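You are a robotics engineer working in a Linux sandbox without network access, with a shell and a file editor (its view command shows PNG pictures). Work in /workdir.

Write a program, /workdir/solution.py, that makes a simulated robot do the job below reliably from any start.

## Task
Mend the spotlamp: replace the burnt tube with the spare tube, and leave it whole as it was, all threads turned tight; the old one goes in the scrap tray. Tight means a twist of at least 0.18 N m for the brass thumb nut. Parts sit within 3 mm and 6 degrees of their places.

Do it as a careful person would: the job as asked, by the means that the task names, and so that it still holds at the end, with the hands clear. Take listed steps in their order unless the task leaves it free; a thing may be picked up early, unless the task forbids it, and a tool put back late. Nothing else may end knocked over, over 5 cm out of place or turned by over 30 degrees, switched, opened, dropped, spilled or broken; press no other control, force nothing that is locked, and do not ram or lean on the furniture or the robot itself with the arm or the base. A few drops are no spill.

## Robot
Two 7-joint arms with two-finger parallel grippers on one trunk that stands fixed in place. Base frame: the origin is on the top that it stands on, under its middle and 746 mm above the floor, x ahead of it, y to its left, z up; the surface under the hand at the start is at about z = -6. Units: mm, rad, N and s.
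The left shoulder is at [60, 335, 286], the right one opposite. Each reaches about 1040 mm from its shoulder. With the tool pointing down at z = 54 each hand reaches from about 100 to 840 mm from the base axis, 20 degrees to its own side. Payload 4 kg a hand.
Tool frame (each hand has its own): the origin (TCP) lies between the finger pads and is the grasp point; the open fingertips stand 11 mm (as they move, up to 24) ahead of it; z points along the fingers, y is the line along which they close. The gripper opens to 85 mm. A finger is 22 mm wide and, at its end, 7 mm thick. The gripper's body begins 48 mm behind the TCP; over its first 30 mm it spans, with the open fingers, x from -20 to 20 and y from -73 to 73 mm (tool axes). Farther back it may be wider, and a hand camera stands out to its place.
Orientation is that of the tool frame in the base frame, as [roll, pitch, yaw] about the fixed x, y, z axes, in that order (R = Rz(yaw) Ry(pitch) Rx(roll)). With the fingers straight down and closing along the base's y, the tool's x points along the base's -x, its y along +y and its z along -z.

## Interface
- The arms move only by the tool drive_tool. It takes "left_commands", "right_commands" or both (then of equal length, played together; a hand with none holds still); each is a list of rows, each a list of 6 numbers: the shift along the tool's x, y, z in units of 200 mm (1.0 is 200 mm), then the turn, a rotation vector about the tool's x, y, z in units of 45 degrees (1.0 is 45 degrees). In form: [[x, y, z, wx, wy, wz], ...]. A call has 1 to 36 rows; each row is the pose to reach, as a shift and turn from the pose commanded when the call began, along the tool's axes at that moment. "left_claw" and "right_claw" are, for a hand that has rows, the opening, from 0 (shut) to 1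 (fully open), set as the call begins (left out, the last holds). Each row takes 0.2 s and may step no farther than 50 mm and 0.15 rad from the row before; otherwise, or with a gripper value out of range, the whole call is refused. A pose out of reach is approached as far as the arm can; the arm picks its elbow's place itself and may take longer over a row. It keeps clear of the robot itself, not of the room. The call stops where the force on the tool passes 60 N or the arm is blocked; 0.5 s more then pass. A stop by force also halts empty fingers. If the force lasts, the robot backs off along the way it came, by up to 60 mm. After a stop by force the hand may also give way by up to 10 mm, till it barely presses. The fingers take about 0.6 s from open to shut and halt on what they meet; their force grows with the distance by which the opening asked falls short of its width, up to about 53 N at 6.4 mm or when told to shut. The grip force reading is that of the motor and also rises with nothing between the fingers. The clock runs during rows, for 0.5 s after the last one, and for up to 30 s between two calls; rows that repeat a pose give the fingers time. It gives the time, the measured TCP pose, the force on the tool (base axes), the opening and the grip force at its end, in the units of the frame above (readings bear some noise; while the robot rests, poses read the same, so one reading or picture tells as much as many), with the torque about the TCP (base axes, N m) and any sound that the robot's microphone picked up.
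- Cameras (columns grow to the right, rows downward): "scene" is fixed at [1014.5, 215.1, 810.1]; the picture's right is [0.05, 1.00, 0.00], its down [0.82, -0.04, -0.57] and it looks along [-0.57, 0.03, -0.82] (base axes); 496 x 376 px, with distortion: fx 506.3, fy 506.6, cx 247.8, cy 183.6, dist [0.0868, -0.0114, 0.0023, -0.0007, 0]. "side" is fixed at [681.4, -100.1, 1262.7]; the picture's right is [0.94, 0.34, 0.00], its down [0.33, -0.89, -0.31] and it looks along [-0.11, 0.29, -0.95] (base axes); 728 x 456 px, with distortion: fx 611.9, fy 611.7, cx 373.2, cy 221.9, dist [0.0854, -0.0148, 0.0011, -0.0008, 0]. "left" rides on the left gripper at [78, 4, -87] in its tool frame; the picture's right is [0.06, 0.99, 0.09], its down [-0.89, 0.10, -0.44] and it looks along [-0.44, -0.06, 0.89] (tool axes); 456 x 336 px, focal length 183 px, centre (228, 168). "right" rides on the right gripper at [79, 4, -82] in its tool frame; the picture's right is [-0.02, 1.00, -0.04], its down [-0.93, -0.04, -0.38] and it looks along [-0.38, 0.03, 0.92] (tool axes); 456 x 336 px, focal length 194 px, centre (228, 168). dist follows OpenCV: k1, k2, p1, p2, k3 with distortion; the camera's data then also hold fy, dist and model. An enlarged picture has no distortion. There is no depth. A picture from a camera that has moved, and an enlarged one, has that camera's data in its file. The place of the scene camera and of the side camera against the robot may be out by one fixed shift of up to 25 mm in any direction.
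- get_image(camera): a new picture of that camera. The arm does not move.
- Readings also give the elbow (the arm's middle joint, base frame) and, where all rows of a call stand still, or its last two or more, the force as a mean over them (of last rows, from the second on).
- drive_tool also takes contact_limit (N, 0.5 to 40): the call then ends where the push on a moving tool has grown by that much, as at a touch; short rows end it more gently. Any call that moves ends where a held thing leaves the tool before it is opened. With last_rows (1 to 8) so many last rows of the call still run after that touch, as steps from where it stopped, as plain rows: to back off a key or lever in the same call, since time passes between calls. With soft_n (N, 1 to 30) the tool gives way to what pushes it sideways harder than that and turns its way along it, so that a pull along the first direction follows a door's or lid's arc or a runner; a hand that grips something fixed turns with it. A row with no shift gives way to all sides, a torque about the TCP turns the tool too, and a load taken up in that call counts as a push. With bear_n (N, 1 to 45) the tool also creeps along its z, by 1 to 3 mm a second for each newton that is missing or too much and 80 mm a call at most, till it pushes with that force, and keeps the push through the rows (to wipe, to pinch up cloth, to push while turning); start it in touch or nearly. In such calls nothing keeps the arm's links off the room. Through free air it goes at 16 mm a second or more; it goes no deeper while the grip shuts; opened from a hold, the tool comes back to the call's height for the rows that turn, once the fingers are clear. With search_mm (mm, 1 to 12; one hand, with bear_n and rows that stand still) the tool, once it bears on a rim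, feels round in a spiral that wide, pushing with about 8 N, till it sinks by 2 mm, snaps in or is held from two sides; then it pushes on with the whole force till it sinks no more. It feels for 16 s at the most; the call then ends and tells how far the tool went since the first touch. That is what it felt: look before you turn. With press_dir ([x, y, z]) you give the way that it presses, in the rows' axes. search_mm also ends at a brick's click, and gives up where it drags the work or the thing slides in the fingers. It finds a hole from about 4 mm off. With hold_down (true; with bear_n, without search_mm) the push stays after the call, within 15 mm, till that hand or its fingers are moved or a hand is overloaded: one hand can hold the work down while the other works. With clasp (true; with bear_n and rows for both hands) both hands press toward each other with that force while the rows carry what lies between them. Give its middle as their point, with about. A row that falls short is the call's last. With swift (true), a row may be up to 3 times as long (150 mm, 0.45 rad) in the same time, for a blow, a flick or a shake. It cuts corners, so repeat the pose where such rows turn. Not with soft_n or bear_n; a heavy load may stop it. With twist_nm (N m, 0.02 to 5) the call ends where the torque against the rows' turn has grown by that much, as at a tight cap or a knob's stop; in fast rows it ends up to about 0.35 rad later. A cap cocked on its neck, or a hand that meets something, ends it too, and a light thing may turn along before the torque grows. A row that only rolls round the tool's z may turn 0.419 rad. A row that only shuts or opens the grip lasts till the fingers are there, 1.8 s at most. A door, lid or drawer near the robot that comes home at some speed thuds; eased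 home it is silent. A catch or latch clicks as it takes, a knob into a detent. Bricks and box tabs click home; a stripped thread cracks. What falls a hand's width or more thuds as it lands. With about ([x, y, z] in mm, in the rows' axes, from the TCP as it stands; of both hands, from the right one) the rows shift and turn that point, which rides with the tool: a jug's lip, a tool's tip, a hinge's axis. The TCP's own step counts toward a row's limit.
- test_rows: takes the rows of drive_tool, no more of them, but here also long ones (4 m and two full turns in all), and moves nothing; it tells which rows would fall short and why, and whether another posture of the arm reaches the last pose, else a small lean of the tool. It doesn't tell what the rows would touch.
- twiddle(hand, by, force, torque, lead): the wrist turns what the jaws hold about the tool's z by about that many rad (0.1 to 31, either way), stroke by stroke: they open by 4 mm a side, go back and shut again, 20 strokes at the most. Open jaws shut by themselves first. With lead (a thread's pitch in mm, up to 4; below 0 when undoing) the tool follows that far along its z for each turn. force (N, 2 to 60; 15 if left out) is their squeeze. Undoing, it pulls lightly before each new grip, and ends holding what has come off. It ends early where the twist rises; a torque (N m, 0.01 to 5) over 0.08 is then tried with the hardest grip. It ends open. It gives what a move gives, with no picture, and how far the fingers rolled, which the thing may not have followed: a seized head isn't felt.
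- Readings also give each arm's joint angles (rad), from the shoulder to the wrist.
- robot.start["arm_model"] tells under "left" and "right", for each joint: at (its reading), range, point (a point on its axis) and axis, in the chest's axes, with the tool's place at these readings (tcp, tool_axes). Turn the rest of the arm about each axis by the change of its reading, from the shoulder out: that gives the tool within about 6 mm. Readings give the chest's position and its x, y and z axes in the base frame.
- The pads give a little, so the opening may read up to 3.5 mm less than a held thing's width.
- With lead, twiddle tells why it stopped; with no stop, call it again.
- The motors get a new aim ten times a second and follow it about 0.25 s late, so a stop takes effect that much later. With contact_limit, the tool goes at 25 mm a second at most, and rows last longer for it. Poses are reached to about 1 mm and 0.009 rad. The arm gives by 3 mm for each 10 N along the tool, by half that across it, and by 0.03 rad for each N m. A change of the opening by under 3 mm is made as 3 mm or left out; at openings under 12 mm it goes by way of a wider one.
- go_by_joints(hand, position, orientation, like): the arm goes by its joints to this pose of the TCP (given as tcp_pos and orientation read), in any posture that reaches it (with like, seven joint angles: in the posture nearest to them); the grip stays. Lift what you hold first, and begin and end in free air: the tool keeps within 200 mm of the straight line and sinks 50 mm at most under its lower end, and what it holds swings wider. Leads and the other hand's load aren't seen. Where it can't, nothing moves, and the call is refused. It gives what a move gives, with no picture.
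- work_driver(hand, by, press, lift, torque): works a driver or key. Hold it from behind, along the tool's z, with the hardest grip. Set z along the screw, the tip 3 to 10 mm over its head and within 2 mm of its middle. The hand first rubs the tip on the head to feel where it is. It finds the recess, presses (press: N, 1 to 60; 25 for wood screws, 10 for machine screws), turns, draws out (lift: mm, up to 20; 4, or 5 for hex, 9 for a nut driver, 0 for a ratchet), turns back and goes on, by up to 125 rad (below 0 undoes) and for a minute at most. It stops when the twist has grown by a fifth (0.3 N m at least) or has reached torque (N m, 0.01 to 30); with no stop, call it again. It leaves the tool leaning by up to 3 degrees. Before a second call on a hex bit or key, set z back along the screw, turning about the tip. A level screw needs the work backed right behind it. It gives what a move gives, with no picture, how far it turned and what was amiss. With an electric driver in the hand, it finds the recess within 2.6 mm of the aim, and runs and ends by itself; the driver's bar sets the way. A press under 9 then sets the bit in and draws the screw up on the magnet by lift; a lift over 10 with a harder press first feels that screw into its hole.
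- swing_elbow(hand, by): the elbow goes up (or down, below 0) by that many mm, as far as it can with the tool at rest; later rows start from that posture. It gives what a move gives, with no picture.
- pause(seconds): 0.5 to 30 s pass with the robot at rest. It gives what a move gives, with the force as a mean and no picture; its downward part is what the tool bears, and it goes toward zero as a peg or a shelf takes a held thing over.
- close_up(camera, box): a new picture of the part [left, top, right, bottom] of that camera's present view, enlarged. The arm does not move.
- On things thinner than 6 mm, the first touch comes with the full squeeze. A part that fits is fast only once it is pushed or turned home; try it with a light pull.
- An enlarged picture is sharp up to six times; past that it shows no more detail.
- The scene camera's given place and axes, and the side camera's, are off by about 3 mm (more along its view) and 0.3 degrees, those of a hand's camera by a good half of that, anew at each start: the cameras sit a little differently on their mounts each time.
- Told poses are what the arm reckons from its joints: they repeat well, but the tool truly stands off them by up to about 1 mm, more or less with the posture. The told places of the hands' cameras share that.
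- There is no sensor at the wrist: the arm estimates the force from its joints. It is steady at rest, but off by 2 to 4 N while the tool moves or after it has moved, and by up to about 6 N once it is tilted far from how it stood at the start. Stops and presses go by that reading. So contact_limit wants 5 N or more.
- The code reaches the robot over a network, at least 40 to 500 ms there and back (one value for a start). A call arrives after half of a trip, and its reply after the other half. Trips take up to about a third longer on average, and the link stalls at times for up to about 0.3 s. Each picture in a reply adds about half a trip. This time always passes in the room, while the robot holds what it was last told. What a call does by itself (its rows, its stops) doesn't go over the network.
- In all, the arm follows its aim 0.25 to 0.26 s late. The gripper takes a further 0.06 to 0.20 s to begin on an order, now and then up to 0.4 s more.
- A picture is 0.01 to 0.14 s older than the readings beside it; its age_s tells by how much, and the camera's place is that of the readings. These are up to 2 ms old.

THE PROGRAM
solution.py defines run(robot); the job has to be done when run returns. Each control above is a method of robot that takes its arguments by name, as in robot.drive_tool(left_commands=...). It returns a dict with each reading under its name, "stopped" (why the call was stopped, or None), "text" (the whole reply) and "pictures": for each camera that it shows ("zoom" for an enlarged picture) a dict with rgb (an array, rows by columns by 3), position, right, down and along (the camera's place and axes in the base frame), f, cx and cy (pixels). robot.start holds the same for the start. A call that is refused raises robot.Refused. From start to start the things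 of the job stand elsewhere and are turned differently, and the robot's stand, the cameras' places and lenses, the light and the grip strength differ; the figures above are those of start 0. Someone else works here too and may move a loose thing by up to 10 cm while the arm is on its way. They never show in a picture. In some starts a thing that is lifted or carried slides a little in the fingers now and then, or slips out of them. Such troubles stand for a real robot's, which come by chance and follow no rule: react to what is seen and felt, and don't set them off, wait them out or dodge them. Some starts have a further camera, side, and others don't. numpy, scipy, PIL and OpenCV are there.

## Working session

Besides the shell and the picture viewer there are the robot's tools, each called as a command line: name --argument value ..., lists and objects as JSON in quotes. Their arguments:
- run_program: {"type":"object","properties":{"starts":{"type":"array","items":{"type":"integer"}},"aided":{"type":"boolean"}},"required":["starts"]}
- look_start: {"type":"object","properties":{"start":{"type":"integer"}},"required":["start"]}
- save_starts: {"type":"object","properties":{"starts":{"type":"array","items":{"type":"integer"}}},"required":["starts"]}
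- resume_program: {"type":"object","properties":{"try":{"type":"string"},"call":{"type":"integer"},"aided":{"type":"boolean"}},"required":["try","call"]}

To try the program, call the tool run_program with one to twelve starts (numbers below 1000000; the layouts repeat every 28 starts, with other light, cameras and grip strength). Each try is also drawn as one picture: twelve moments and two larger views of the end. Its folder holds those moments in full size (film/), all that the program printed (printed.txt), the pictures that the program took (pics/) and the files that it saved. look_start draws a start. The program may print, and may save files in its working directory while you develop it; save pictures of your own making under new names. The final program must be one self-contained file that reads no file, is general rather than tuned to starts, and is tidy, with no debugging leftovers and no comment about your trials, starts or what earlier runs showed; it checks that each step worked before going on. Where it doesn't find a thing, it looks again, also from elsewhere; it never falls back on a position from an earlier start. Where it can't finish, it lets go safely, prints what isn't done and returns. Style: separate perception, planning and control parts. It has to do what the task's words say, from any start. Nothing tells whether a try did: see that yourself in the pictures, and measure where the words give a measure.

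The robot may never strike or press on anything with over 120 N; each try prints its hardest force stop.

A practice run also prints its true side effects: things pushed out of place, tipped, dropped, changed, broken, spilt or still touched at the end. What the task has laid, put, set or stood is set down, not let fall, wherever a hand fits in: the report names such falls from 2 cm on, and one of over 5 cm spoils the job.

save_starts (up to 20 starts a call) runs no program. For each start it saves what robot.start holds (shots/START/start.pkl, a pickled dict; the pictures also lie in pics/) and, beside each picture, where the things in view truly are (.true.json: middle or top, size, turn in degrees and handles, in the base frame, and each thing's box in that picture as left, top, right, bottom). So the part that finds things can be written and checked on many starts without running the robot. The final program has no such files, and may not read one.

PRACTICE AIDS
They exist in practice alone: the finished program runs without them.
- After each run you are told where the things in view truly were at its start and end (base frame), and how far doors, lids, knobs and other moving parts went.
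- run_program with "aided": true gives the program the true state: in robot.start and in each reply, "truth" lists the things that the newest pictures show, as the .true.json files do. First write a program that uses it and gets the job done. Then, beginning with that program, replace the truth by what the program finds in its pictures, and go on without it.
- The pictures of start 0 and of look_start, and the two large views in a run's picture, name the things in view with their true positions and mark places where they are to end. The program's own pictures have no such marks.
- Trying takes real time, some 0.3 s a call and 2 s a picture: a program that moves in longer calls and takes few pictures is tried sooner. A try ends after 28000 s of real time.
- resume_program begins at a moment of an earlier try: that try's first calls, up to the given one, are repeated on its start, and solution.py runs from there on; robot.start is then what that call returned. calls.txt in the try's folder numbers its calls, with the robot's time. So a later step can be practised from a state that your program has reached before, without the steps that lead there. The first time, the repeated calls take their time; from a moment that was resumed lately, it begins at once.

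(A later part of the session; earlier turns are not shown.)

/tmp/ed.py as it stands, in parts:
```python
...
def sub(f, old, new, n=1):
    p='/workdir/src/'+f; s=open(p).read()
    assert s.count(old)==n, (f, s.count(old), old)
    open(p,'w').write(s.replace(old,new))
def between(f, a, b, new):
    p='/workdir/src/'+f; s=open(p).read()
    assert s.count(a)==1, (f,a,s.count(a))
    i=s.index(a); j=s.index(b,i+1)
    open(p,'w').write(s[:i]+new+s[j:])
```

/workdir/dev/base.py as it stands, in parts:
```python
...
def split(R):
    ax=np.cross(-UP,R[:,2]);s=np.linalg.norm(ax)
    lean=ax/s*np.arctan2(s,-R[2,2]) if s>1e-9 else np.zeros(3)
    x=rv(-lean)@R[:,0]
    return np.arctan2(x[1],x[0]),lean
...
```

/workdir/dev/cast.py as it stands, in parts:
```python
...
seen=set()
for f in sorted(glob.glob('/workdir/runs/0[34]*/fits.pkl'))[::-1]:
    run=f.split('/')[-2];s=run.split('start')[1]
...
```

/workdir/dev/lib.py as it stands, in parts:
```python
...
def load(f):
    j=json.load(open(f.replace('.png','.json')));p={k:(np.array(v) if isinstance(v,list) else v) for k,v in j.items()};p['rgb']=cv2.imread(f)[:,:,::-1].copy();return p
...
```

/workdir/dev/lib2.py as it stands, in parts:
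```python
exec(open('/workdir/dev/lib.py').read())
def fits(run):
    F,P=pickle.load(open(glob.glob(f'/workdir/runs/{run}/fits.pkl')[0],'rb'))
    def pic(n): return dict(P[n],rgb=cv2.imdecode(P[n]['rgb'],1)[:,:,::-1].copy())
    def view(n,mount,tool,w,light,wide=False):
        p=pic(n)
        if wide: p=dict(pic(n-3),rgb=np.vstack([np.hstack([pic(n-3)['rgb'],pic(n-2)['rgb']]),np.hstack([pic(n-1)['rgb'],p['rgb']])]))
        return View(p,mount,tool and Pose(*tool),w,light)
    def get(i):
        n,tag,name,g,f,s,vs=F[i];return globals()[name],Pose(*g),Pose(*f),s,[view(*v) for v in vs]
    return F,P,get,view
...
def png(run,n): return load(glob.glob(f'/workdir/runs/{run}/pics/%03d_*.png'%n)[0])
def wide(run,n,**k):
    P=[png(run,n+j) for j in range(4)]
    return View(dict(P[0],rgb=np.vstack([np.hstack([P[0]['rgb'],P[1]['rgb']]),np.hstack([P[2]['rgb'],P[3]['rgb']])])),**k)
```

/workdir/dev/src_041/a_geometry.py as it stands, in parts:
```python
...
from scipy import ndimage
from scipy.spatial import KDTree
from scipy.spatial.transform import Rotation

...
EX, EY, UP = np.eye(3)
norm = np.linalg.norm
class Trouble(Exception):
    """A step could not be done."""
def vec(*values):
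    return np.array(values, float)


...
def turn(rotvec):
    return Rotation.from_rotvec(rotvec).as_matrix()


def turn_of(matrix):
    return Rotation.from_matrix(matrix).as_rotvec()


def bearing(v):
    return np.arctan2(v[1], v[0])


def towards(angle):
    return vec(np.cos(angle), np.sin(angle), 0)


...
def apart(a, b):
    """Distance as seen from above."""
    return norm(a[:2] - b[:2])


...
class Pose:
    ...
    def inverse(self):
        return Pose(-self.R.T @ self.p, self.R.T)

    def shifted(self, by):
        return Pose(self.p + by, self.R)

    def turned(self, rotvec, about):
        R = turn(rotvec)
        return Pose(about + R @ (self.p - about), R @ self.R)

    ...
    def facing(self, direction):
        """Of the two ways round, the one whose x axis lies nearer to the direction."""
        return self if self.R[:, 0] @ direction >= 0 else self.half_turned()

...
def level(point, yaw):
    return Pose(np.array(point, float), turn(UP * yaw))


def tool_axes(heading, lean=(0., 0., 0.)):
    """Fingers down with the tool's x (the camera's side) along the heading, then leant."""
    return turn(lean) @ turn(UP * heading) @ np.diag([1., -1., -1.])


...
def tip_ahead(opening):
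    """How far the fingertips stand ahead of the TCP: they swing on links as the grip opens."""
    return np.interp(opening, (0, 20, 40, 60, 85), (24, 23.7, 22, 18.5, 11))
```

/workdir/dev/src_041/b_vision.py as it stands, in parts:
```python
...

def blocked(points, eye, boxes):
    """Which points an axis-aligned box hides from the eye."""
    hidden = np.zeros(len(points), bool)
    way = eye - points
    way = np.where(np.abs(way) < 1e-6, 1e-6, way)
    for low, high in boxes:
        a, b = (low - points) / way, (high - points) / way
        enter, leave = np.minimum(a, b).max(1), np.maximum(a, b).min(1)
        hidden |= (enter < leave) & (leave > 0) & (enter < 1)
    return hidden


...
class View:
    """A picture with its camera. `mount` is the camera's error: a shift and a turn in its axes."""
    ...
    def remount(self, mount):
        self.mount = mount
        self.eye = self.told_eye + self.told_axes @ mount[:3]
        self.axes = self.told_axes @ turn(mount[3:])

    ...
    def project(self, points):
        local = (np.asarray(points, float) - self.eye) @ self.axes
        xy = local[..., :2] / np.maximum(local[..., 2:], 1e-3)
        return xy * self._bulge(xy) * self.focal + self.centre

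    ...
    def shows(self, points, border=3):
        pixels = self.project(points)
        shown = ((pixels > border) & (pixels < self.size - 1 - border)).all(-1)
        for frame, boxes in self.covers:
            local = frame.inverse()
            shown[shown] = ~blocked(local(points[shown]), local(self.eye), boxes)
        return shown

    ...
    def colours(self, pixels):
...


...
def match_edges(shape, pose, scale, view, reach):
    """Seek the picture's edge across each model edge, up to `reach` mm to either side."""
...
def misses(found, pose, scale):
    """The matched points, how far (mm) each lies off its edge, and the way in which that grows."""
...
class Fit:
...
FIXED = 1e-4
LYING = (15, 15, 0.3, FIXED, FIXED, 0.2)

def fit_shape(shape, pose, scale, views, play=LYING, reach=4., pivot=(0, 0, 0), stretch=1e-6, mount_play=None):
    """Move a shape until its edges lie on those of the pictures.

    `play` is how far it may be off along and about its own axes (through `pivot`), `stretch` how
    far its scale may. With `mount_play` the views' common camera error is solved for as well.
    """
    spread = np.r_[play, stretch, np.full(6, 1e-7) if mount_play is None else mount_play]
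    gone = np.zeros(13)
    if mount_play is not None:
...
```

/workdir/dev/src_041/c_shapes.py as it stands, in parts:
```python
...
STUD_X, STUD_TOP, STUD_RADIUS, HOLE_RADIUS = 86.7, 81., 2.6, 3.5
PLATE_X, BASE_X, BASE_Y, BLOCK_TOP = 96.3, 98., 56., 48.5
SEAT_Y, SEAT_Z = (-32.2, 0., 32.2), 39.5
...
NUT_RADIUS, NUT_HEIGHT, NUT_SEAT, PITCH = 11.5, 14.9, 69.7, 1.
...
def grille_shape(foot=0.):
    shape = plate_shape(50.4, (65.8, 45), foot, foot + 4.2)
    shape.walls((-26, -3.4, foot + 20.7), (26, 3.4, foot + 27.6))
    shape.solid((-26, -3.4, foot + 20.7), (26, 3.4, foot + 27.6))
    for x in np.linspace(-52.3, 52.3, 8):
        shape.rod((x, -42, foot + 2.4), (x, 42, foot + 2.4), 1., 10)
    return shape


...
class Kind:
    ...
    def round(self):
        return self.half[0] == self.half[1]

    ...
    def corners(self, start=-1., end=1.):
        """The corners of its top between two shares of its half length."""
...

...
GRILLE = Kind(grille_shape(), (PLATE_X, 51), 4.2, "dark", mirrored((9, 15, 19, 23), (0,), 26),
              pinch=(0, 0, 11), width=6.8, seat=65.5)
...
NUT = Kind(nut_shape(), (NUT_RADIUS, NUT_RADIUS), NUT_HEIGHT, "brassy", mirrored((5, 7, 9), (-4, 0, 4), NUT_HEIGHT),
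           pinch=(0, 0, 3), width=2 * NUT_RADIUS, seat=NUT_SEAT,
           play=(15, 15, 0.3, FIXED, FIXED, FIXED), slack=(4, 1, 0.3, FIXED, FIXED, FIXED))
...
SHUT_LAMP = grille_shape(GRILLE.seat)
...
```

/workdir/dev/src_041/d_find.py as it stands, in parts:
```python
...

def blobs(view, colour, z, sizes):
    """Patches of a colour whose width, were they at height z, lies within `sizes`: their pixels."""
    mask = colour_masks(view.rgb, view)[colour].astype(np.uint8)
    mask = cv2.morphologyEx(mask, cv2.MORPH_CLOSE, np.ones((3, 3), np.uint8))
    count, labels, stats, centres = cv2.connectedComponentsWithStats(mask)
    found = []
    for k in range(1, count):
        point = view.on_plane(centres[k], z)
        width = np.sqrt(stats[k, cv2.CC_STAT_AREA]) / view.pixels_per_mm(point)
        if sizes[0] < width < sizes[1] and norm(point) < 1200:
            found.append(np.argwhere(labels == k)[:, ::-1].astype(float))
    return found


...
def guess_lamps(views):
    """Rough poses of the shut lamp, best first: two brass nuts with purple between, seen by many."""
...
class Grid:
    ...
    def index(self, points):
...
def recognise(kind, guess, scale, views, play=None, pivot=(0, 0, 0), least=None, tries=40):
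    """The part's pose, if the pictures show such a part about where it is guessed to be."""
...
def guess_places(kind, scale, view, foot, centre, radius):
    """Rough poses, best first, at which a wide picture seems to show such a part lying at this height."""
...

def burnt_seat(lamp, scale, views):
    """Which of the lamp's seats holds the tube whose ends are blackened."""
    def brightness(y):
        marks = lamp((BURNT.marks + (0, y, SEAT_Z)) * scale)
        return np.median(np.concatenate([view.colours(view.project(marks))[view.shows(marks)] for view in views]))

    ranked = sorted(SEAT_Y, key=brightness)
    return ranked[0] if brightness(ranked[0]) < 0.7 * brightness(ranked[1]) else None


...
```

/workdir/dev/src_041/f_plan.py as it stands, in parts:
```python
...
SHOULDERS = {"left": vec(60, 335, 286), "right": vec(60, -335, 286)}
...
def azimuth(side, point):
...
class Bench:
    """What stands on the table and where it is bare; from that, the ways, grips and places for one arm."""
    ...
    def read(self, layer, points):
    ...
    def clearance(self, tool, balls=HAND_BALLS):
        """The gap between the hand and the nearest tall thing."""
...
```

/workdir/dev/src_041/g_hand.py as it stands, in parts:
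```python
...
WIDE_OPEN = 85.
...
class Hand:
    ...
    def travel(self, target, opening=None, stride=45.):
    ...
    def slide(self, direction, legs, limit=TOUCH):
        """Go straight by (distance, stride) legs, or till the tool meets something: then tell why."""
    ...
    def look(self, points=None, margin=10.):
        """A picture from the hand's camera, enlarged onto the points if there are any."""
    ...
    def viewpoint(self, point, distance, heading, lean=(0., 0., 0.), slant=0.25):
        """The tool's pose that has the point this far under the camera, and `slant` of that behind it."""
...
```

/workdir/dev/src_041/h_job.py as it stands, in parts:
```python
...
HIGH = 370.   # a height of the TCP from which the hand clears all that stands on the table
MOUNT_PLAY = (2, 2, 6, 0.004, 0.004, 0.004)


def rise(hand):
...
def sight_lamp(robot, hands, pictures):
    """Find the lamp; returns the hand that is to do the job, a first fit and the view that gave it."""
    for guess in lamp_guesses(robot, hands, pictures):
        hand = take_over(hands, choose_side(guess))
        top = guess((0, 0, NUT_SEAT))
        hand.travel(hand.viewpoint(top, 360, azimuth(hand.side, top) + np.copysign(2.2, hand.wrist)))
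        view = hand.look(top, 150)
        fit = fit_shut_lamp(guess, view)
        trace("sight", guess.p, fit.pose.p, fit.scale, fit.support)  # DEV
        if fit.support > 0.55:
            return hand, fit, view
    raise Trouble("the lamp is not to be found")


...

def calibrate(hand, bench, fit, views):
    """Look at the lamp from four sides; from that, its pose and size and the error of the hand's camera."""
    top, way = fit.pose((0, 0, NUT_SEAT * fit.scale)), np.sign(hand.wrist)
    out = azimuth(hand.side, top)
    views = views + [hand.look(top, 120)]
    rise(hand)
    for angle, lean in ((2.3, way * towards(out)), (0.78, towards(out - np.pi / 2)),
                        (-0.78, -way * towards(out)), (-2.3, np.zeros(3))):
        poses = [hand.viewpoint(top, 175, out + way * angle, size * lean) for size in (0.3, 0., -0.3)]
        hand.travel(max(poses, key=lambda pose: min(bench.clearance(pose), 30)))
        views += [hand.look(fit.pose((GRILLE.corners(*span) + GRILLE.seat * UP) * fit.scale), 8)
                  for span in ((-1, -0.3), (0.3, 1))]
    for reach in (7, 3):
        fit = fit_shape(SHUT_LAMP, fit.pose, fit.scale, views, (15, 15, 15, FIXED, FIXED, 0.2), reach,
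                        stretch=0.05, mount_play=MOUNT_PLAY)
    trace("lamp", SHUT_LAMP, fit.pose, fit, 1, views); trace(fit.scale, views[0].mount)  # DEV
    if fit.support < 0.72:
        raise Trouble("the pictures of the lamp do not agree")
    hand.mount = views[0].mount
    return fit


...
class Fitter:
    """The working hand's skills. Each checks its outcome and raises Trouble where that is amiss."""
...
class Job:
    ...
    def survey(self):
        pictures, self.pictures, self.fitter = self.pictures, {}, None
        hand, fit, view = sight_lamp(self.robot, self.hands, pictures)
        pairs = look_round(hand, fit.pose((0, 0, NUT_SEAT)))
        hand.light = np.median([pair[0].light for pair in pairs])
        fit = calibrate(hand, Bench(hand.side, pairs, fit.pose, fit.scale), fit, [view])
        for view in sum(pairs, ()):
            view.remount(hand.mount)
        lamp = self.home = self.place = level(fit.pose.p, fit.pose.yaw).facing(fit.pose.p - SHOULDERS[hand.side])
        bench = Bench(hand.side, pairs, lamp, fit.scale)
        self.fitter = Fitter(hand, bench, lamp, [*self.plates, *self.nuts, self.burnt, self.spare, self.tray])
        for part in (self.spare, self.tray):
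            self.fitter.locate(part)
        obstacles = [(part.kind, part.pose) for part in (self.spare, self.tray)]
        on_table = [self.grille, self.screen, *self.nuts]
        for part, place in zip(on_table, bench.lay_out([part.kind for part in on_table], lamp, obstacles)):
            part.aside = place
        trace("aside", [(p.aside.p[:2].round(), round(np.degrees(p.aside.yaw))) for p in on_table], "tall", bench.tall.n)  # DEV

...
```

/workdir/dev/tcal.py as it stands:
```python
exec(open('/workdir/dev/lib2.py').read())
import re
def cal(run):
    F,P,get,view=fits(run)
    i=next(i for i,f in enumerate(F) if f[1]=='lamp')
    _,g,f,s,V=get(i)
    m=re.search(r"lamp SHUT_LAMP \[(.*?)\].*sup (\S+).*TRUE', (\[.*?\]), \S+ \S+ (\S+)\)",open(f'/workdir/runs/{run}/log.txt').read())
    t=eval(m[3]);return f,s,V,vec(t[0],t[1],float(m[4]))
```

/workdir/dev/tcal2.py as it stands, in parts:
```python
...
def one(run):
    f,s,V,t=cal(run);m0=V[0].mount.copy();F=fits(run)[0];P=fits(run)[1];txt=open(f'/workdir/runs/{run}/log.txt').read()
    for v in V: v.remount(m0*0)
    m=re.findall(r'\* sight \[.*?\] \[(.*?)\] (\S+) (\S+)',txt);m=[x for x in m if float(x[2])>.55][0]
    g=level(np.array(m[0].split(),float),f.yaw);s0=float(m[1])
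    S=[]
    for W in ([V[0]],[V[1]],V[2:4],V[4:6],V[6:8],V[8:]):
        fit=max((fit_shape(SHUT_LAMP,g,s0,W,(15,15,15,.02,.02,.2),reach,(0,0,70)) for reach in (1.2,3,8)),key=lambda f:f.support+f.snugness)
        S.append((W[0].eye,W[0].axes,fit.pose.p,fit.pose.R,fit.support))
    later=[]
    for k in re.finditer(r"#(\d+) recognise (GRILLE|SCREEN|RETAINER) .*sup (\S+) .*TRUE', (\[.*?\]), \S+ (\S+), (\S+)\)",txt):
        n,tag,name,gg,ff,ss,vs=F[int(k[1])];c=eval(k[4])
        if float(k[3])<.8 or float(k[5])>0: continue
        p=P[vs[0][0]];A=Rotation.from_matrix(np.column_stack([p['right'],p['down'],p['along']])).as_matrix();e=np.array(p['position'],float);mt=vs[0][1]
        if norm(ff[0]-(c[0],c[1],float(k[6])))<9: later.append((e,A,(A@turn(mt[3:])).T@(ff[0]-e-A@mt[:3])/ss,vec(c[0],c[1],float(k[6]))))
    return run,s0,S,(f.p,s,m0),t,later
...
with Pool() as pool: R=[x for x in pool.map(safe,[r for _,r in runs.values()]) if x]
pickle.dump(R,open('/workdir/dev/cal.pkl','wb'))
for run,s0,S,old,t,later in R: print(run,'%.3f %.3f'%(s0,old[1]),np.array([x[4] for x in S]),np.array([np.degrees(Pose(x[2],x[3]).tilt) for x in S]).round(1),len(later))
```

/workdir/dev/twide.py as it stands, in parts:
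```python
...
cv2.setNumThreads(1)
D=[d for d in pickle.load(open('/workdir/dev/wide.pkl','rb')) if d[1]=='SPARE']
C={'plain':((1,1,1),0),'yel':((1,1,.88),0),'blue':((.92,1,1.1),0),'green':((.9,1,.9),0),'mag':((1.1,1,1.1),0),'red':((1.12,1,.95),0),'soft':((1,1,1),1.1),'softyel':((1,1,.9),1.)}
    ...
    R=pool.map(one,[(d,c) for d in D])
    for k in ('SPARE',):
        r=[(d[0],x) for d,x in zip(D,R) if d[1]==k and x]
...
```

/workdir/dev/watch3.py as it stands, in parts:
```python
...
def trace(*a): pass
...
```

```bash
cd /workdir && python3 - <<'E'
s=open('dev/tcal2.py').read()
a=s.index("    S=[]");b=s.index("    later=[]")
s=s[:a]+'''    S=[];fit=Fit(g.shifted(GRILLE.seat*s0*UP),s0)
    for reach in (7,3): fit=fit_shape(GRILLE.shape,fit.pose,fit.scale,V,(15,15,15,FIXED,FIXED,.2),reach,stretch=.05)
    s0=fit.scale
    for W in ([V[0]],[V[1]],V[2:4],V[4:6],V[6:8],V[8:]):
        p=recognise(GRILLE,fit.pose,s0,W,(5,5,5,.02,.02,.02)) or fit.pose
        S.append((W[0].eye,W[0].axes,p.p,p.R,fit_shape(GRILLE.shape,p,s0,W,(FIXED,)*6,.8).support))
'''+s[b:]
s=s.replace("for run,s0,S,old,t,later in R: print","for run,s0,S,old,t,later in R[:0]: print")+"print(np.percentile([[x[4] for x in r[2]] for r in R],(0,10,50),axis=0))\n"
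open('dev/tcal2.py','w').write(s)
E
OMP_NUM_THREADS=1 timeout 560 python3 dev/tcal2.py
cat > dev/tcal3.py <<'E'
exec(open('/workdir/dev/lib.py').read())
from scipy.optimize import least_squares
R=pickle.load(open('/workdir/dev/cal.pkl','rb'))
def solve(s0,S,felt,sp,sr,prior,sf=.4):
    def res(x):
        out=[x[:6]/prior,[(x[8]+27.6*x[10]-felt)/sf]]
        for e,A,p,Q,sup in S:
            C=A@turn(x[3:6])@A.T
            out+=[(e+A@x[:3]+C@(p-e)*x[10]/s0-x[6:9])/(sp*norm(p-e)/180),turn_of(C@Q@turn(-UP*x[9]))/(sr*norm(p-e)/180)]
        return np.concatenate(out)
    return least_squares(res,np.r_[np.zeros(6),S[-1][2],bearing(S[-1][3][:,0]),s0],x_scale=np.r_[prior,1,1,1,.01,.01]).x
def err(m,s,later): return np.array([e+A@m[:3]+A@turn(m[3:])@l*s-t for e,A,l,t in later])
def report(name,f):
    E=[];Z=[];M=[]
    for run,s0,S,old,t,later in R:
        m,s,p=f(s0,S,old,t);Z.append(p-t);M.append(m*(1,1,1,1e3,1e3,1e3))
        if run.endswith('119'): x119=(p-t,m*(1,1,1,1e3,1e3,1e3),round(s,3))
        elif len(later)>9: E.append(np.sqrt((err(m,s,later)**2).mean(0)))
    E=np.array(E);Z=np.array(Z[:-1]);print(name,'later',E.mean(0),E.max(0),'lamp',Z.std(0),Z[:,2].mean().round(2),'\n    119',*x119,'\n    mount',np.mean(M,0),np.std(M,0))
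report('old',lambda s0,S,old,t:(old[2],old[1],old[0]))
for sf in (1e3,.4):
  for sp,sr,first in ((.5,.004,0),(.3,.004,0),(.5,.002,0),(.5,.004,2)):
    def f(s0,S,old,t):
        x=solve(s0,S[first:],t[2]+93.1*old[1],sp,sr,vec(2,2,3,.003,.003,.003),sf);return x[:6],x[10],x[6:9]-65.5*x[10]*UP
    report((sf,sp,sr,first),f)
E
OMP_NUM_THREADS=1 timeout 560 python3 dev/tcal3.py
```

```text
[[0.34 0.73 0.9  0.89 0.9  0.89]
 [0.44 0.78 0.91 0.92 0.92 0.92]
 [0.83 0.86 0.94 0.94 0.94 0.94]]
old later [0.49 0.59 0.76] [1.08 1.42 1.93] lamp [0.39 0.58 0.84] -0.11 
    119 [ 3.17 -0.32 -4.45] [-2.21  2.02  4.89 11.77  3.78  0.37] 1.048 
    mount [-1.03  1.38 -0.24  0.6  -0.26  0.43] [0.88 1.18 2.17 2.62 2.38 5.87]
(1000.0, 0.5, 0.004, 0) later [0.49 0.61 0.93] [1.   1.31 2.25] lamp [0.38 0.56 1.15] -0.65 
    119 [ 1.98  0.5  -0.18] [-0.6   1.48 -0.43  4.19 -1.03  0.  ] 1.05 
    mount [-0.88  1.26 -0.3   0.32 -0.37 -0.29] [0.83 1.13 1.39 1.62 1.49 0.74]
(1000.0, 0.3, 0.004, 0) later [0.48 0.59 0.76] [1.02 1.24 1.65] lamp [0.38 0.56 0.99] -0.4 
    119 [ 1.97  0.51 -0.06] [-0.65  1.73 -0.57  5.   -0.74  0.02] 1.05 
    mount [-0.93  1.37 -0.57  0.41 -0.3  -0.26] [0.84 1.18 1.69 1.61 1.51 0.8 ]
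(1000.0, 0.5, 0.002, 0) later [0.49 0.62 0.91] [0.96 1.29 2.09] lamp [0.38 0.56 1.13] -0.65 
    119 [ 1.98  0.49 -0.23] [-0.52  1.6  -0.35  4.85 -1.47 -0.01] 1.05 
    mount [-0.88  1.28 -0.29  0.44 -0.34 -0.53] [0.84 1.14 1.43 2.08 1.87 1.72]
(1000.0, 0.5, 0.004, 2) later [0.54 0.62 0.81] [1.01 1.34 1.6 ] lamp [0.38 0.54 1.24] 0.13 
    119 [1.83 0.64 1.83] [-0.54  0.83  1.68  3.21 -1.04  0.59] 1.032 
    mount [-0.9   1.1   0.57  0.25 -0.26 -0.21] [0.8  1.13 0.6  1.56 1.53 0.69]
(0.4, 0.5, 0.004, 0) later [0.47 0.56 0.55] [0.95 1.11 0.87] lamp [0.36 0.55 0.57] -0.18 
    119 [ 1.98  0.5  -0.12] [-0.59  1.5  -0.48  4.18 -1.04  0.01] 1.05 
    mount [-0.89  1.36 -0.7   0.27 -0.37 -0.29] [0.83 1.18 1.9  1.65 1.51 0.73]
(0.4, 0.3, 0.004, 0) later [0.47 0.56 0.54] [0.97 1.15 0.87] lamp [0.36 0.55 0.58] -0.2 
    119 [ 1.97  0.51 -0.13] [-0.66  1.71 -0.5   5.02 -0.72  0.02] 1.05 
    mount [-0.91  1.41 -0.75  0.37 -0.33 -0.25] [0.84 1.21 1.97 1.66 1.56 0.78]
(0.4, 0.5, 0.002, 0) later [0.47 0.57 0.55] [0.92 1.11 0.85] lamp [0.36 0.55 0.57] -0.18 
    119 [ 1.97  0.5  -0.12] [-0.5   1.64 -0.44  4.85 -1.48 -0.  ] 1.05 
    mount [-0.89  1.39 -0.69  0.42 -0.34 -0.54] [0.84 1.19 1.91 2.09 1.88 1.71]
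(0.4, 0.5, 0.004, 2) later [0.56 0.61 0.61] [0.95 1.08 1.26] lamp [0.35 0.53 1.15] 0.58 
    119 [1.85 0.63 1.38] [-0.59  0.79  1.74  3.21 -1.04  0.59] 1.034 
    mount [-0.9   1.13  0.51  0.24 -0.26 -0.21] [0.83 1.15 0.62 1.56 1.53 0.69]
```

```bash
cd /workdir && python3 - <<'E'
exec(open('/workdir/dev/ed.py').read())
s=open('src/b_vision.py').read()
s=s[:s.index('def fit_shape(')]+'''def fit_shape(shape, pose, scale, views, play=LYING, reach=4., pivot=(0, 0, 0), stretch=1e-6):
    """Move a shape until its edges lie on those of the pictures.

    `play` is how far it may be off along and about its own axes (through `pivot`), `stretch` how far its scale may.
    """
    spread, gone = np.r_[play, stretch], np.zeros(7)
    for width in np.r_[np.geomspace(reach, 0.8, 5), 0.8]:
        found = [match_edges(shape, pose, scale, view, width) for view in views]
        found = [f for f in found if f is not None]
        if not found:
            return Fit(pose, scale)
        for softness in (0.6 * width, 0.35 * width, 0.25 * width):
            hinge, rows, errors = pose(pivot), [], []
            for f in found:
                points, error, slope = misses(f, pose, scale)
                errors.append(error)
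                rows.append(np.column_stack([slope @ pose.R, np.cross(points - hinge, slope) @ pose.R,
                                             (slope @ pose.R * f.local).sum(1)]))
            rows, errors = np.concatenate(rows) * spread, np.concatenate(errors)
            sure = np.concatenate([f.weights for f in found])
            weights = sure / (1 + (errors / softness) ** 2) / max(0.5, softness) ** 2
            step = -spread * np.linalg.solve(rows.T @ (rows * weights[:, None]) + np.eye(7),
                                             rows.T @ (weights * errors) + gone / spread)
            gone += step
            pose = pose.turned(pose.R @ step[3:6], hinge).shifted(pose.R @ step[:3])
            scale += step[6]
    return Fit(pose, scale, np.mean((sure > 0.15) & (np.abs(errors) < 0.6)),
               np.mean(sure * np.exp(-(errors / 0.25) ** 2)))


'''
open('src/b_vision.py','w').write(s)
sub('a_geometry.py','from scipy.spatial import KDTree\n','from scipy.optimize import least_squares\nfrom scipy.spatial import KDTree\n')
sub('c_shapes.py','PLATE_X, BASE_X, BASE_Y, BLOCK_TOP = 96.3, 98., 56., 48.5','PLATE_X, BASE_X, BASE_Y, BLOCK_TOP, HANDLE_TOP = 96.3, 98., 56., 48.5, 27.6')
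sub('c_shapes.py','foot + 27.6','foot + HANDLE_TOP',2)
sub('d_find.py','''def burnt_seat(''','''def reconcile(sightings, scale, felt):
    """The lamp's pose and size and the camera's error, from sightings of the grille and the felt top of its handle.

    A sighting is a view with the pose found in it. Each bears the small error of the arm's posture at the time.
    """
    def misfit(x):
        mount, size = x[:6], x[10]
        grille = level(x[6:9] + GRILLE.seat * size * UP, x[9])
        errors = [mount / MOUNT_PLAY, [(grille.p[2] + HANDLE_TOP * size - felt) / 0.4]]
        for view, pose in sightings:
            view.remount(mount)
            seen = Pose(view.told_eye, view.told_axes).inverse() * pose
            off = grille.inverse() * Pose(view.eye, view.axes) * Pose(seen.p * size / scale, seen.R)
            errors.append(np.r_[off.p / 0.4, turn_of(off.R) / 0.003] * 180 / norm(seen.p))
        return np.concatenate(errors)

    last = sightings[-1][1]
    x = least_squares(misfit, np.r_[np.zeros(6), last.p - GRILLE.seat * scale * UP, last.yaw, scale], x_scale="jac").x
    return level(x[6:9], x[9]), x[10], x[:6]


def burnt_seat(''')
sub('b_vision.py','''def blocked(points''','''MOUNT_PLAY = (2, 2, 3, 0.003, 0.003, 0.003)   # how far a hand's camera may sit off its told place


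def blocked(points''')
sub('h_job.py','MOUNT_PLAY = (2, 2, 6, 0.004, 0.004, 0.004)\n','')
between('h_job.py','def calibrate(','# =====','''def feel_height(hand, point):
    """The height at which the shut fingers touch a top that is expected at this point."""
    tips = tip_ahead(0) * UP
    hand.travel(Pose(point + tips + 15 * UP, tool_axes(hand.heading)), 0, stride=12)
    height = hand.pose(tips)[2]
    while hand.slide(-UP, [(height - point[2] + 12, 2)]):
        before, height = height, hand.pose(tips)[2]
        if before - height < 0.6:
            hand.travel(hand.pose.shifted(30 * UP))
            return height
    raise Trouble("the fingers do not feel the lamp where the pictures show it")


def calibrate(hand, bench, fit, view):
    """Look at the lamp from four sides and touch it; returns its pose and size and the error of the hand's camera."""
    top, way = fit.pose((0, 0, NUT_SEAT * fit.scale)), np.sign(hand.wrist)
    out = azimuth(hand.side, top)
    sides = [[view], [hand.look(top, 120)]]
    rise(hand)
    for angle, lean in ((2.3, way * towards(out)), (0.78, towards(out - np.pi / 2)),
                        (-0.78, -way * towards(out)), (-2.3, np.zeros(3))):
        poses = [hand.viewpoint(top, 175, out + way * angle, size * lean) for size in (0.3, 0., -0.3)]
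        hand.travel(max(poses, key=lambda pose: min(bench.clearance(pose), 30)))
        sides.append([hand.look(fit.pose((GRILLE.corners(*span) + GRILLE.seat * UP) * fit.scale), 8)
                      for span in ((-1, -0.3), (0.3, 1))])
    for reach in (7, 3):
        fit = fit_shape(SHUT_LAMP, fit.pose, fit.scale, sum(sides, []), (15, 15, 15, FIXED, FIXED, 0.2), reach,
                        stretch=0.05)
    grille = fit.pose.shifted(GRILLE.seat * fit.scale * UP)
    poses = [recognise(GRILLE, grille, fit.scale, views, (5, 5, 5, 0.02, 0.02, 0.02)) for views in sides]
    sightings = [(views[0], pose) for views, pose in zip(sides, poses) if pose is not None]
    if len(sightings) < 4:
        raise Trouble("the pictures of the lamp do not agree")
    felt = feel_height(hand, grille((0, 0, HANDLE_TOP * fit.scale)))
    _l, _s, _m = reconcile(sightings, fit.scale, felt); [v.remount(_m) for v in sum(sides, [])]; trace("lamp", SHUT_LAMP, fit.pose, Fit(_l, _s, fit.support), 1, sum(sides, [])); trace(_s, _m * (1, 1, 1, 1e3, 1e3, 1e3), "felt", felt, "seen", grille.p[2] + HANDLE_TOP * fit.scale, len(sightings))  # DEV
    return reconcile(sightings, fit.scale, felt)


''')
sub('h_job.py','''        fit = calibrate(hand, Bench(hand.side, pairs, fit.pose, fit.scale), fit, [view])
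''','''        lamp, scale, hand.mount = calibrate(hand, Bench(hand.side, pairs, fit.pose, fit.scale), fit, view)
''')
sub('h_job.py','''level(fit.pose.p, fit.pose.yaw).facing(fit.pose.p - SHOULDERS[hand.side])
        bench = Bench(hand.side, pairs, lamp, fit.scale)''','''lamp.facing(lamp.p - SHOULDERS[hand.side])
        bench = Bench(hand.side, pairs, lamp, scale)''')
sub('h_job.py','''        hand.travel(hand.viewpoint(top, 360, azimuth(hand.side, top) + np.copysign(2.2, hand.wrist)))
''','''        hand.travel(hand.viewpoint(top, 360, azimuth(hand.side, top) + np.copysign(2.2, hand.wrist)), WIDE_OPEN)
''')
E
grep -n "mount" src/*.py | grep -v DEV
```

```text
src/b_vision.py:34:    """A picture with its camera. `mount` is the camera's error: a shift and a turn in its axes."""
src/b_vision.py:36:    def __init__(self, picture, mount=None, tool=None, opening=85., light=None):
src/b_vision.py:52:        self.remount(np.zeros(6) if mount is None else mount)
src/b_vision.py:54:    def remount(self, mount):
src/b_vision.py:55:        self.mount = mount
src/b_vision.py:56:        self.eye = self.told_eye + self.told_axes @ mount[:3]
src/b_vision.py:57:        self.axes = self.told_axes @ turn(mount[3:])
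src/d_find.py:162:        mount, size = x[:6], x[10]
src/d_find.py:164:        errors = [mount / MOUNT_PLAY, [(grille.p[2] + HANDLE_TOP * size - felt) / 0.4]]
src/d_find.py:166:            view.remount(mount)
src/g_hand.py:15:        self.mount, self.light = np.zeros(6), None
src/g_hand.py:151:                              along=camera.R[:, 2]), self.mount)
src/g_hand.py:153:        return View(picture, self.mount, self.pose, self.opening, self.light)
src/g_hand.py:160:        return View(dict(tiles[0][0], rgb=rgb), self.mount, self.pose, self.opening, self.light)
src/h_job.py:499:        lamp, scale, hand.mount = calibrate(hand, Bench(hand.side, pairs, fit.pose, fit.scale), fit, view)
src/h_job.py:501:            view.remount(hand.mount)
```

```bash
cd /workdir && python3 - <<'E'
exec(open('/workdir/dev/ed.py').read())
sub('d_find.py','''    """
    def misfit(x):
        mount, size = x[:6], x[10]
        grille = level(x[6:9] + GRILLE.seat * size * UP, x[9])
        errors = [mount / MOUNT_PLAY, [(grille.p[2] + HANDLE_TOP * size - felt) / 0.4]]
        for view, pose in sightings:
            view.remount(mount)
            seen = Pose(view.told_eye, view.told_axes).inverse() * pose
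            off = grille.inverse() * Pose(view.eye, view.axes) * Pose(seen.p * size / scale, seen.R)
''','''    """
    def misfit(x):
        mount, size = Pose(x[:3], turn(x[3:6])), x[10]
        grille = level(x[6:9] + GRILLE.seat * size * UP, x[9])
        errors = [x[:6] / MOUNT_PLAY, [(grille.p[2] + HANDLE_TOP * size - felt) / 0.4]]
        for view, pose in sightings:
            seen = Pose(view.eye, view.axes).inverse() * pose
            off = grille.inverse() * Pose(view.told_eye, view.told_axes) * mount * Pose(seen.p * size / scale, seen.R)
''')
sub('b_vision.py','''MOUNT_PLAY = (2, 2, 3, 0.003, 0.003, 0.003)   # how far a hand's camera may sit off its told place


''','')
sub('d_find.py','def blobs(','''MOUNT_PLAY = (2, 2, 3, 0.003, 0.003, 0.003)   # how far a hand's camera may sit off its told place


def blobs(''')
E
cat dev/nuts.py | head -40; python3 - <<'E'
import pickle,collections
D=pickle.load(open('/workdir/dev/wide.pkl','rb'));print(collections.Counter(d[1] for d in D))
E
ls shots | wc -l; ls dev
```

```text
import re,sys,glob
for run in sys.argv[1:]:
  for f in sorted(glob.glob(f'/workdir/runs/{run}/log.txt')):
    o=[f.split('/')[-2][9:]+':']
    for l in open(f):
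        if re.match('== step (1|2|11|12) ',l): o.append('|')
        elif ' twidd ' in l:
            r=re.search(r'rolled: ([-\d.]+)',l)
            o.append(('T' if 'torque asked' in l else 'off' if 'come off' in l else 'S' if 'STOP' in l else '')+('%.1f'%float(r[1]) if r else '?'))
        elif 'twist_' in l: o.append('['+('X' if 'STOP' in l else '')+re.search(r'Tz (\S+)',l)[1]+']')
    print(*o)
Counter({'SPARE': 70, 'TRAY': 60})
40
base.py
build.py
c.sh
cal.pkl
cast.py
ed.py
geo.py
lg.sh
lib.py
lib2.py
maps.py
mkwide.py
mont.py
nuts.py
ortho.py
pix.py
src_037
src_038
src_039
src_041
summ.py
summ2.py
t1.py
t104.py
t2.py
t3.py
tblue.py
tcal.py
tcal2.py
tcal3.py
ttouch.py
tw.sh
twide.py
twide2.py
watch.py
watch2.py
watch3.py
wide.pkl
wr.sh
wrap.py
x_drop.py
x_tw.py
```

save_starts --starts '[104,105,106,107,108,109,110,111,112,113,114,115,116,117,118,119,120,121,122,123]'

```text
shots/104: start.pkl, pics/000_scene.true.json, pics/000_right.true.json, pics/000_left.true.json, pics/000_side.true.json
shots/105: start.pkl, pics/000_scene.true.json, pics/000_right.true.json, pics/000_left.true.json, pics/000_side.true.json
shots/106: start.pkl, pics/000_scene.true.json, pics/000_right.true.json, pics/000_left.true.json, pics/000_side.true.json
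shots/107: start.pkl, pics/000_scene.true.json, pics/000_right.true.json, pics/000_left.true.json, pics/000_side.true.json
shots/108: start.pkl, pics/000_scene.true.json, pics/000_right.true.json, pics/000_left.true.json, pics/000_side.true.json
shots/109: start.pkl, pics/000_scene.true.json, pics/000_right.true.json, pics/000_left.true.json, pics/000_side.true.json
shots/110: start.pkl, pics/000_scene.true.json, pics/000_right.true.json, pics/000_left.true.json, pics/000_side.true.json
shots/111: start.pkl, pics/000_scene.true.json, pics/000_right.true.json, pics/000_left.true.json, pics/000_side.true.json
shots/112: start.pkl, pics/000_scene.true.json, pics/000_right.true.json, pics/000_left.true.json, pics/000_side.true.json
shots/113: start.pkl, pics/000_scene.true.json, pics/000_right.true.json, pics/000_left.true.json, pics/000_side.true.json
shots/114: start.pkl, pics/000_scene.true.json, pics/000_right.true.json, pics/000_left.true.json, pics/000_side.true.json
shots/115: start.pkl, pics/000_scene.true.json, pics/000_right.true.json, pics/000_left.true.json, pics/000_side.true.json
shots/116: start.pkl, pics/000_scene.true.json, pics/000_right.true.json, pics/000_left.true.json, pics/000_side.true.json
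shots/117: start.pkl, pics/000_scene.true.json, pics/000_right.true.json, pics/000_left.true.json, pics/000_side.true.json
shots/118: start.pkl, pics/000_scene.true.json, pics/000_right.true.json, pics/000_left.true.json, pics/000_side.true.json
shots/119: start.pkl, 
shots/120: start.pkl, pics/000_scene.true.json, pics/000_right.true.json, pics/000_left.true.json, pics/000_side.true.json
shots/121: start.pkl, pics/000_scene.true.json, pics/000_right.true.json, pics/000_left.true.json, pics/000_side.true.json
shots/122: start.pkl, pics/000_scene.true.json, pics/000_right.true.json, pics/000_left.true.json, pics/000_side.true.json
shots/123: start.pkl, pics/000_scene.true.json, pics/000_right.true.json, pics/000_left.true.json, pics/000_side.true.json
```

```bash
cd /workdir && cat > dev/tgold.py <<'E'
exec(open('/workdir/dev/lib2.py').read())
import os,re
from multiprocessing import Pool
cv2.setNumThreads(1)
def things(s):
    return [t for f in glob.glob(f'/workdir/shots/{s}/pics/*.true.json') for t in (lambda j: j if isinstance(j,list) else j['things'])(json.load(open(f)))]
C={'plain':((1,1,1),1,0),'bluepale':((.9,1,1.1),.75,0),'yel':((1.04,1,.85),1,0),'greensoft':((.9,1,.92),.8,1.),'mag':((1.1,1,1.1),.8,0),'vivid':((1.08,1,.92),1.3,0)}
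def alter(rgb,c):
    g,s,b=C[c];x=rgb.astype(float);m=x.mean(2,keepdims=True);x=np.clip((m+s*(x-m))*vec(*g),0,255).astype(np.uint8)
    return cv2.GaussianBlur(x,(0,0),b) if b else x
_cm=colour_masks;MODE=[None]
def colour_masks(rgb,view):
    m=_cm(rgb,view)
    if MODE[0]:
        hsv=cv2.cvtColor(np.asarray(rgb/view.white,np.float32).reshape(-1,1,3),cv2.COLOR_RGB2HSV);h,s,v=np.moveaxis(hsv.reshape(np.shape(rgb)),-1,0)
        a,b,c,d=MODE[0];m['gold']=(h>a)&(h<b)&(s>c)&(v>d)
    return m
W=[];seen=set()
for s,k,p,scale,table,pic,mount,tool,w,light in pickle.load(open('/workdir/dev/wide.pkl','rb')):
    key=(s,tuple(np.round(pic['position'])))
    if key in seen: continue
    seen.add(key)
    for f in sorted(glob.glob(f'/workdir/runs/0*_start{s}/log.txt'))[::-1]:
        m=re.search(r"lamp SHUT_LAMP \[(.*?)\] yaw (\S+)",open(f).read())
        if m:
            L=level(np.array(m[1].split(),float),np.radians(float(m[2])));W.append((s,pic,scale,[L(vec(x,0,NUT_SEAT)*scale) for x in (-STUD_X,STUD_X)],Pose(*tool),w));break
for n in (355,360,365,370,375,380,386):
    v=wide('041_start116',n);W.append(('116',dict(png('041_start116',n),rgb=v.rgb),1.,[vec(389,70,-4.5)],None,85))
def nuts(a):
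    (s,pic,scale,P,tool,w),c,MODE[0]=a
    v=View(dict(pic,rgb=alter(pic['rgb'],c)),None,tool,w)
    P=[p for p in P if v.shows(p+np.array([(x,y,12) for x in (-14,14) for y in (-14,14)])).all()]
    if not P: return 0,0,0
    G=guess_places(NUT,scale,v,P[0][2],P[0],380)
    hit=sum(any(apart(g.p,p)<12 for g in G[:3]) for p in P);return hit,len(P),max(len(G)-2,0)
def lamp(a):
    s,c,MODE[0]=a
    T=[t for t in things(s) if t['name']=='lamp housing']
    if not T: return 0,0,0
    st=pickle.load(open(f'/workdir/shots/{s}/start.pkl','rb'))
    G=[p for p in guess_lamps([View(dict(p,rgb=alter(np.asarray(p['rgb']),c))) for p in st['pictures'].values()]) if p.p[0]>200 and norm(p.p)<900][:2]
    ok=[apart(g.p,vec(*T[0]['centre']))<50 for g in G];return any(ok),1,bool(ok) and not ok[0]
if __name__=='__main__':
  with Pool() as pool:
    for mode in eval(sys.argv[1]):
        print(mode)
        for f,X in ((nuts,W[::2]+W[-6::2]),(lamp,sorted(os.listdir('/workdir/shots')))):
            print('  ',f.__name__,*[(c,*map(int,np.sum(pool.map(f,[(x,c,mode) for x in X]),0))) for c in C],flush=True)
E
OMP_NUM_THREADS=1 timeout 570 python3 dev/tgold.py "[None,(32,66,.3,.25),(32,66,.22,.25),(34,66,.36,.25)]"
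```

```text
None
   nuts ('plain', 56, 69, 3) ('bluepale', 2, 69, 0) ('yel', 67, 69, 5) ('greensoft', 19, 69, 2) ('mag', 20, 69, 0) ('vivid', 67, 69, 3)
   lamp ('plain', 58, 59, 0) ('bluepale', 4, 59, 2) ('yel', 59, 59, 0) ('greensoft', 29, 59, 0) ('mag', 34, 59, 1) ('vivid', 59, 59, 0)
(32, 66, 0.3, 0.25)
   nuts ('plain', 67, 69, 5) ('bluepale', 63, 69, 5) ('yel', 67, 69, 5) ('greensoft', 61, 69, 2) ('mag', 62, 69, 3) ('vivid', 69, 69, 5)
   lamp ('plain', 59, 59, 0) ('bluepale', 59, 59, 0) ('yel', 59, 59, 0) ('greensoft', 59, 59, 0) ('mag', 59, 59, 0) ('vivid', 59, 59, 0)
(32, 66, 0.22, 0.25)
   nuts ('plain', 68, 69, 5) ('bluepale', 64, 69, 5) ('yel', 69, 69, 5) ('greensoft', 65, 69, 5) ('mag', 64, 69, 2) ('vivid', 69, 69, 5)
   lamp ('plain', 59, 59, 0) ('bluepale', 59, 59, 0) ('yel', 59, 59, 0) ('greensoft', 59, 59, 0) ('mag', 59, 59, 0) ('vivid', 59, 59, 0)
(34, 66, 0.36, 0.25)
   nuts ('plain', 65, 69, 5) ('bluepale', 59, 69, 2) ('yel', 65, 69, 5) ('greensoft', 60, 69, 2) ('mag', 58, 69, 1) ('vivid', 67, 69, 5)
   lamp ('plain', 59, 59, 0) ('bluepale', 59, 59, 0) ('yel', 59, 59, 0) ('greensoft', 57, 59, 0) ('mag', 59, 59, 0) ('vivid', 59, 59, 0)
```

```bash
cd /workdir && cat > dev/tcol.py <<'E'
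exec(open('/workdir/dev/lib2.py').read())
import re,collections
from multiprocessing import Pool
cv2.setNumThreads(1)
C={'plain':((1,1,1),1),'bluepale':((.9,1,1.1),.75),'yel':((1.04,1,.85),1),'green':((.9,1,.92),.8),'mag':((1.1,1,1.1),.8),'vivid':((1.08,1,.92),1.3)}
def one(run):
    F,P,get,view=fits(run);out=[]
    for k in re.finditer(r"#(\d+) recognise (\w+) .*sup (\S+) ",open(f'/workdir/runs/{run}/log.txt').read()):
        if float(k[3])<(.66 if k[2]=='HOUSING' else .8): continue
        try: kind,g,p,s,V=get(int(k[1]))
        except Exception: continue
        m=p(kind.marks*s);out.append((run,k[2],float(k[3]),[(v.colours(v.project(m))[v.shows(m)],v.white,v.light) for v in V]))
    return out
runs={}
for d in sorted(glob.glob('/workdir/runs/0[34]*/fits.pkl')):
    r=d.split('/')[-2];txt=open(d.replace('fits.pkl','log.txt')).read()
    if len(txt)>runs.get(r[4:],(0,0))[0]: runs[r[4:]]=(len(txt),r)
with Pool() as pool: R=sum(pool.map(one,[r for _,r in runs.values()]),[])
pickle.dump(R,open('/workdir/dev/col.pkl','wb'))
E
cat > dev/tcol2.py <<'E'
exec(open('/workdir/dev/lib.py').read())
from types import SimpleNamespace as N
C={'plain':((1,1,1),1),'bluepale':((.9,1,1.1),.75),'yel':((1.04,1,.85),1),'green':((.9,1,.92),.8),'mag':((1.1,1,1.1),.8),'vivid':((1.08,1,.92),1.3)}
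R=pickle.load(open('/workdir/dev/col.pkl','rb'))
def alt(x,c):
    g,s=C[c];m=x.mean(-1,keepdims=True);return np.clip((m+s*(x-m))*vec(*g),0,255)
def share(kind,V,c,n):
    H=[[False]]
    for rgb,w,l in V:
        if not len(rgb): continue
        rgb,w=alt(rgb,c),alt(w,c)
        if n: rgb,w=rgb/w*w.max(),w.max()
        H.append(colour_masks(rgb,N(white=w,light=l))[kind.colour])
    return np.concatenate(H).mean()
for k in sorted({r[1] for r in R}):
    X=[r for r in R if r[1]==k];kind=globals()[k];print(k,len(X),'sup<doubt',sum(r[2]<=kind.least+.18 for r in X))
    for n in (0,1): print('   ',n,*['%s %d'%(c,sum(share(kind,r[3],c,n)<=.3 for r in X)) for c in C])
E
OMP_NUM_THREADS=1 timeout 500 python3 dev/tcol.py; python3 dev/tcol2.py
```

```text
BURNT 93 sup<doubt 58
    0 plain 0 bluepale 0 yel 2 green 0 mag 0 vivid 2
    1 plain 0 bluepale 0 yel 0 green 0 mag 0 vivid 0
GRILLE 421 sup<doubt 15
    0 plain 15 bluepale 36 yel 15 green 15 mag 15 vivid 15
    1 plain 15 bluepale 15 yel 15 green 15 mag 15 vivid 15
HOUSING 96 sup<doubt 0
    0 plain 0 bluepale 0 yel 0 green 0 mag 0 vivid 0
    1 plain 0 bluepale 0 yel 0 green 0 mag 0 vivid 0
NUT 462 sup<doubt 23
    0 plain 0 bluepale 6 yel 0 green 0 mag 22 vivid 0
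    1 plain 0 bluepale 0 yel 0 green 0 mag 0 vivid 0
RETAINER 204 sup<doubt 13
    0 plain 0 bluepale 13 yel 0 green 0 mag 0 vivid 0
    1 plain 0 bluepale 0 yel 0 green 0 mag 0 vivid 0
SCREEN 209 sup<doubt 4
    0 plain 0 bluepale 42 yel 26 green 54 mag 0 vivid 0
    1 plain 0 bluepale 0 yel 0 green 0 mag 0 vivid 0
SPARE 138 sup<doubt 1
    0 plain 0 bluepale 0 yel 0 green 0 mag 0 vivid 0
    1 plain 0 bluepale 0 yel 0 green 0 mag 0 vivid 0
TRAY 74 sup<doubt 1
    0 plain 0 bluepale 0 yel 0 green 0 mag 0 vivid 0
    1 plain 0 bluepale 0 yel 0 green 0 mag 0 vivid 0
```

```bash
cd /workdir && python3 - <<'E'
exec(open('/workdir/dev/ed.py').read())
between('c_shapes.py','def colour_masks(','            "brassy"','''def colour_masks(rgb, view):
    """Which of these pixels of a view have each of the colours that matter here, once its cast is taken out."""
    rgb = np.asarray(rgb / view.white, np.float32)
    hsv = cv2.cvtColor(rgb.reshape(-1, 1, 3), cv2.COLOR_RGB2HSV).reshape(rgb.shape) * (1, 1, view.white.max())
    (red, green, blue), (hue, saturation, value) = np.moveaxis(rgb, -1, 0), np.moveaxis(hsv, -1, 0)
    lit = value > 25
    return {"gold": (hue > 32) & (hue < 66) & (saturation > 0.24) & (red > 0.25),
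''')
E
cat > dev/x_lost.py <<'E'

_locate = Fitter.locate; _DONE = set(); _RNG = []
def _llocate(self, part, headings=()):
    if not _RNG: _RNG.append(np.random.default_rng(int(abs(sum(self.hand.robot.start['left_tcp_pos'])) * 10 + self.scale * 1e4)))
    if part.pose is not None and not part.fitted and part is not self.busy and part.name not in _DONE:
        _DONE.add(part.name); was = part.pose; n = _N[0]
        part.pose = level(was.p + _RNG[0].uniform(25, 100) * towards(_RNG[0].uniform(0, 6.3)), was.yaw + _RNG[0].uniform(-.5, .5))
        try: return _locate(self, part, headings)
        finally: trace('LOST', part.name, 'calls', _N[0] - n, 'off', apart(part.pose.p, was.p))
    return _locate(self, part, headings)
Fitter.locate = _llocate
E
sed -n '/def colour_masks/,/^def mirr/p' src/c_shapes.py; OMP_NUM_THREADS=1 timeout 400 python3 dev/tgold.py "[None]"; sed -i "s/if d\[1\]=='SPARE'\]/]/;s/for k in ('SPARE',)/for k in ('SPARE','TRAY')/" dev/twide.py;  python3 dev/build.py dev dev/x_lost.py
```

```text
def colour_masks(rgb, view):
    """Which of these pixels of a view have each of the colours that matter here, once its cast is taken out."""
    rgb = np.asarray(rgb / view.white, np.float32)
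    hsv = cv2.cvtColor(rgb.reshape(-1, 1, 3), cv2.COLOR_RGB2HSV).reshape(rgb.shape) * (1, 1, view.white.max())
    (red, green, blue), (hue, saturation, value) = np.moveaxis(rgb, -1, 0), np.moveaxis(hsv, -1, 0)
    lit = value > 25
    return {"gold": (hue > 32) & (hue < 66) & (saturation > 0.24) & (red > 0.25),
            "brassy": (hue > 30) & (hue < 78) & (saturation > 0.15) & lit,   # gold, also where it glares
            "red": ((hue > 340) | (hue < 19)) & (saturation > 0.33) & lit,
            "purple": (hue > 235) & (hue < 305) & (saturation > 0.15) & lit,
            "blue": (blue > 1.07 * np.maximum(red, green) + 0.035) & (green > 0.94 * red),
            "pale": (value > 0.6 * view.light) & (saturation < 0.35),
            "dark": (value < 0.72 * view.light) & ((saturation < 0.3) | ~lit)}


def mirrored(xs, ys, z):
None
   nuts ('plain', 69, 69, 5) ('bluepale', 67, 69, 5) ('yel', 69, 69, 5) ('greensoft', 65, 69, 5) ('mag', 67, 69, 5) ('vivid', 69, 69, 5)
   lamp ('plain', 59, 59, 0) ('bluepale', 59, 59, 0) ('yel', 59, 59, 0) ('greensoft', 59, 59, 0) ('mag', 59, 59, 0) ('vivid', 59, 59, 0)
```

```bash
cd /workdir && OMP_NUM_THREADS=1 timeout 550 python3 -u dev/twide.py plain softyel blue
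```

```text
plain SPARE 70 first 68 second 0 extra 238 miss ['74', '74']
plain TRAY 58 first 55 second 3 extra 41 miss []
softyel SPARE 70 first 68 second 0 extra 134 miss ['74', '74']
softyel TRAY 58 first 56 second 2 extra 36 miss []
blue SPARE 70 first 68 second 0 extra 250 miss ['74', '74']
blue TRAY 58 first 56 second 2 extra 43 miss []
```

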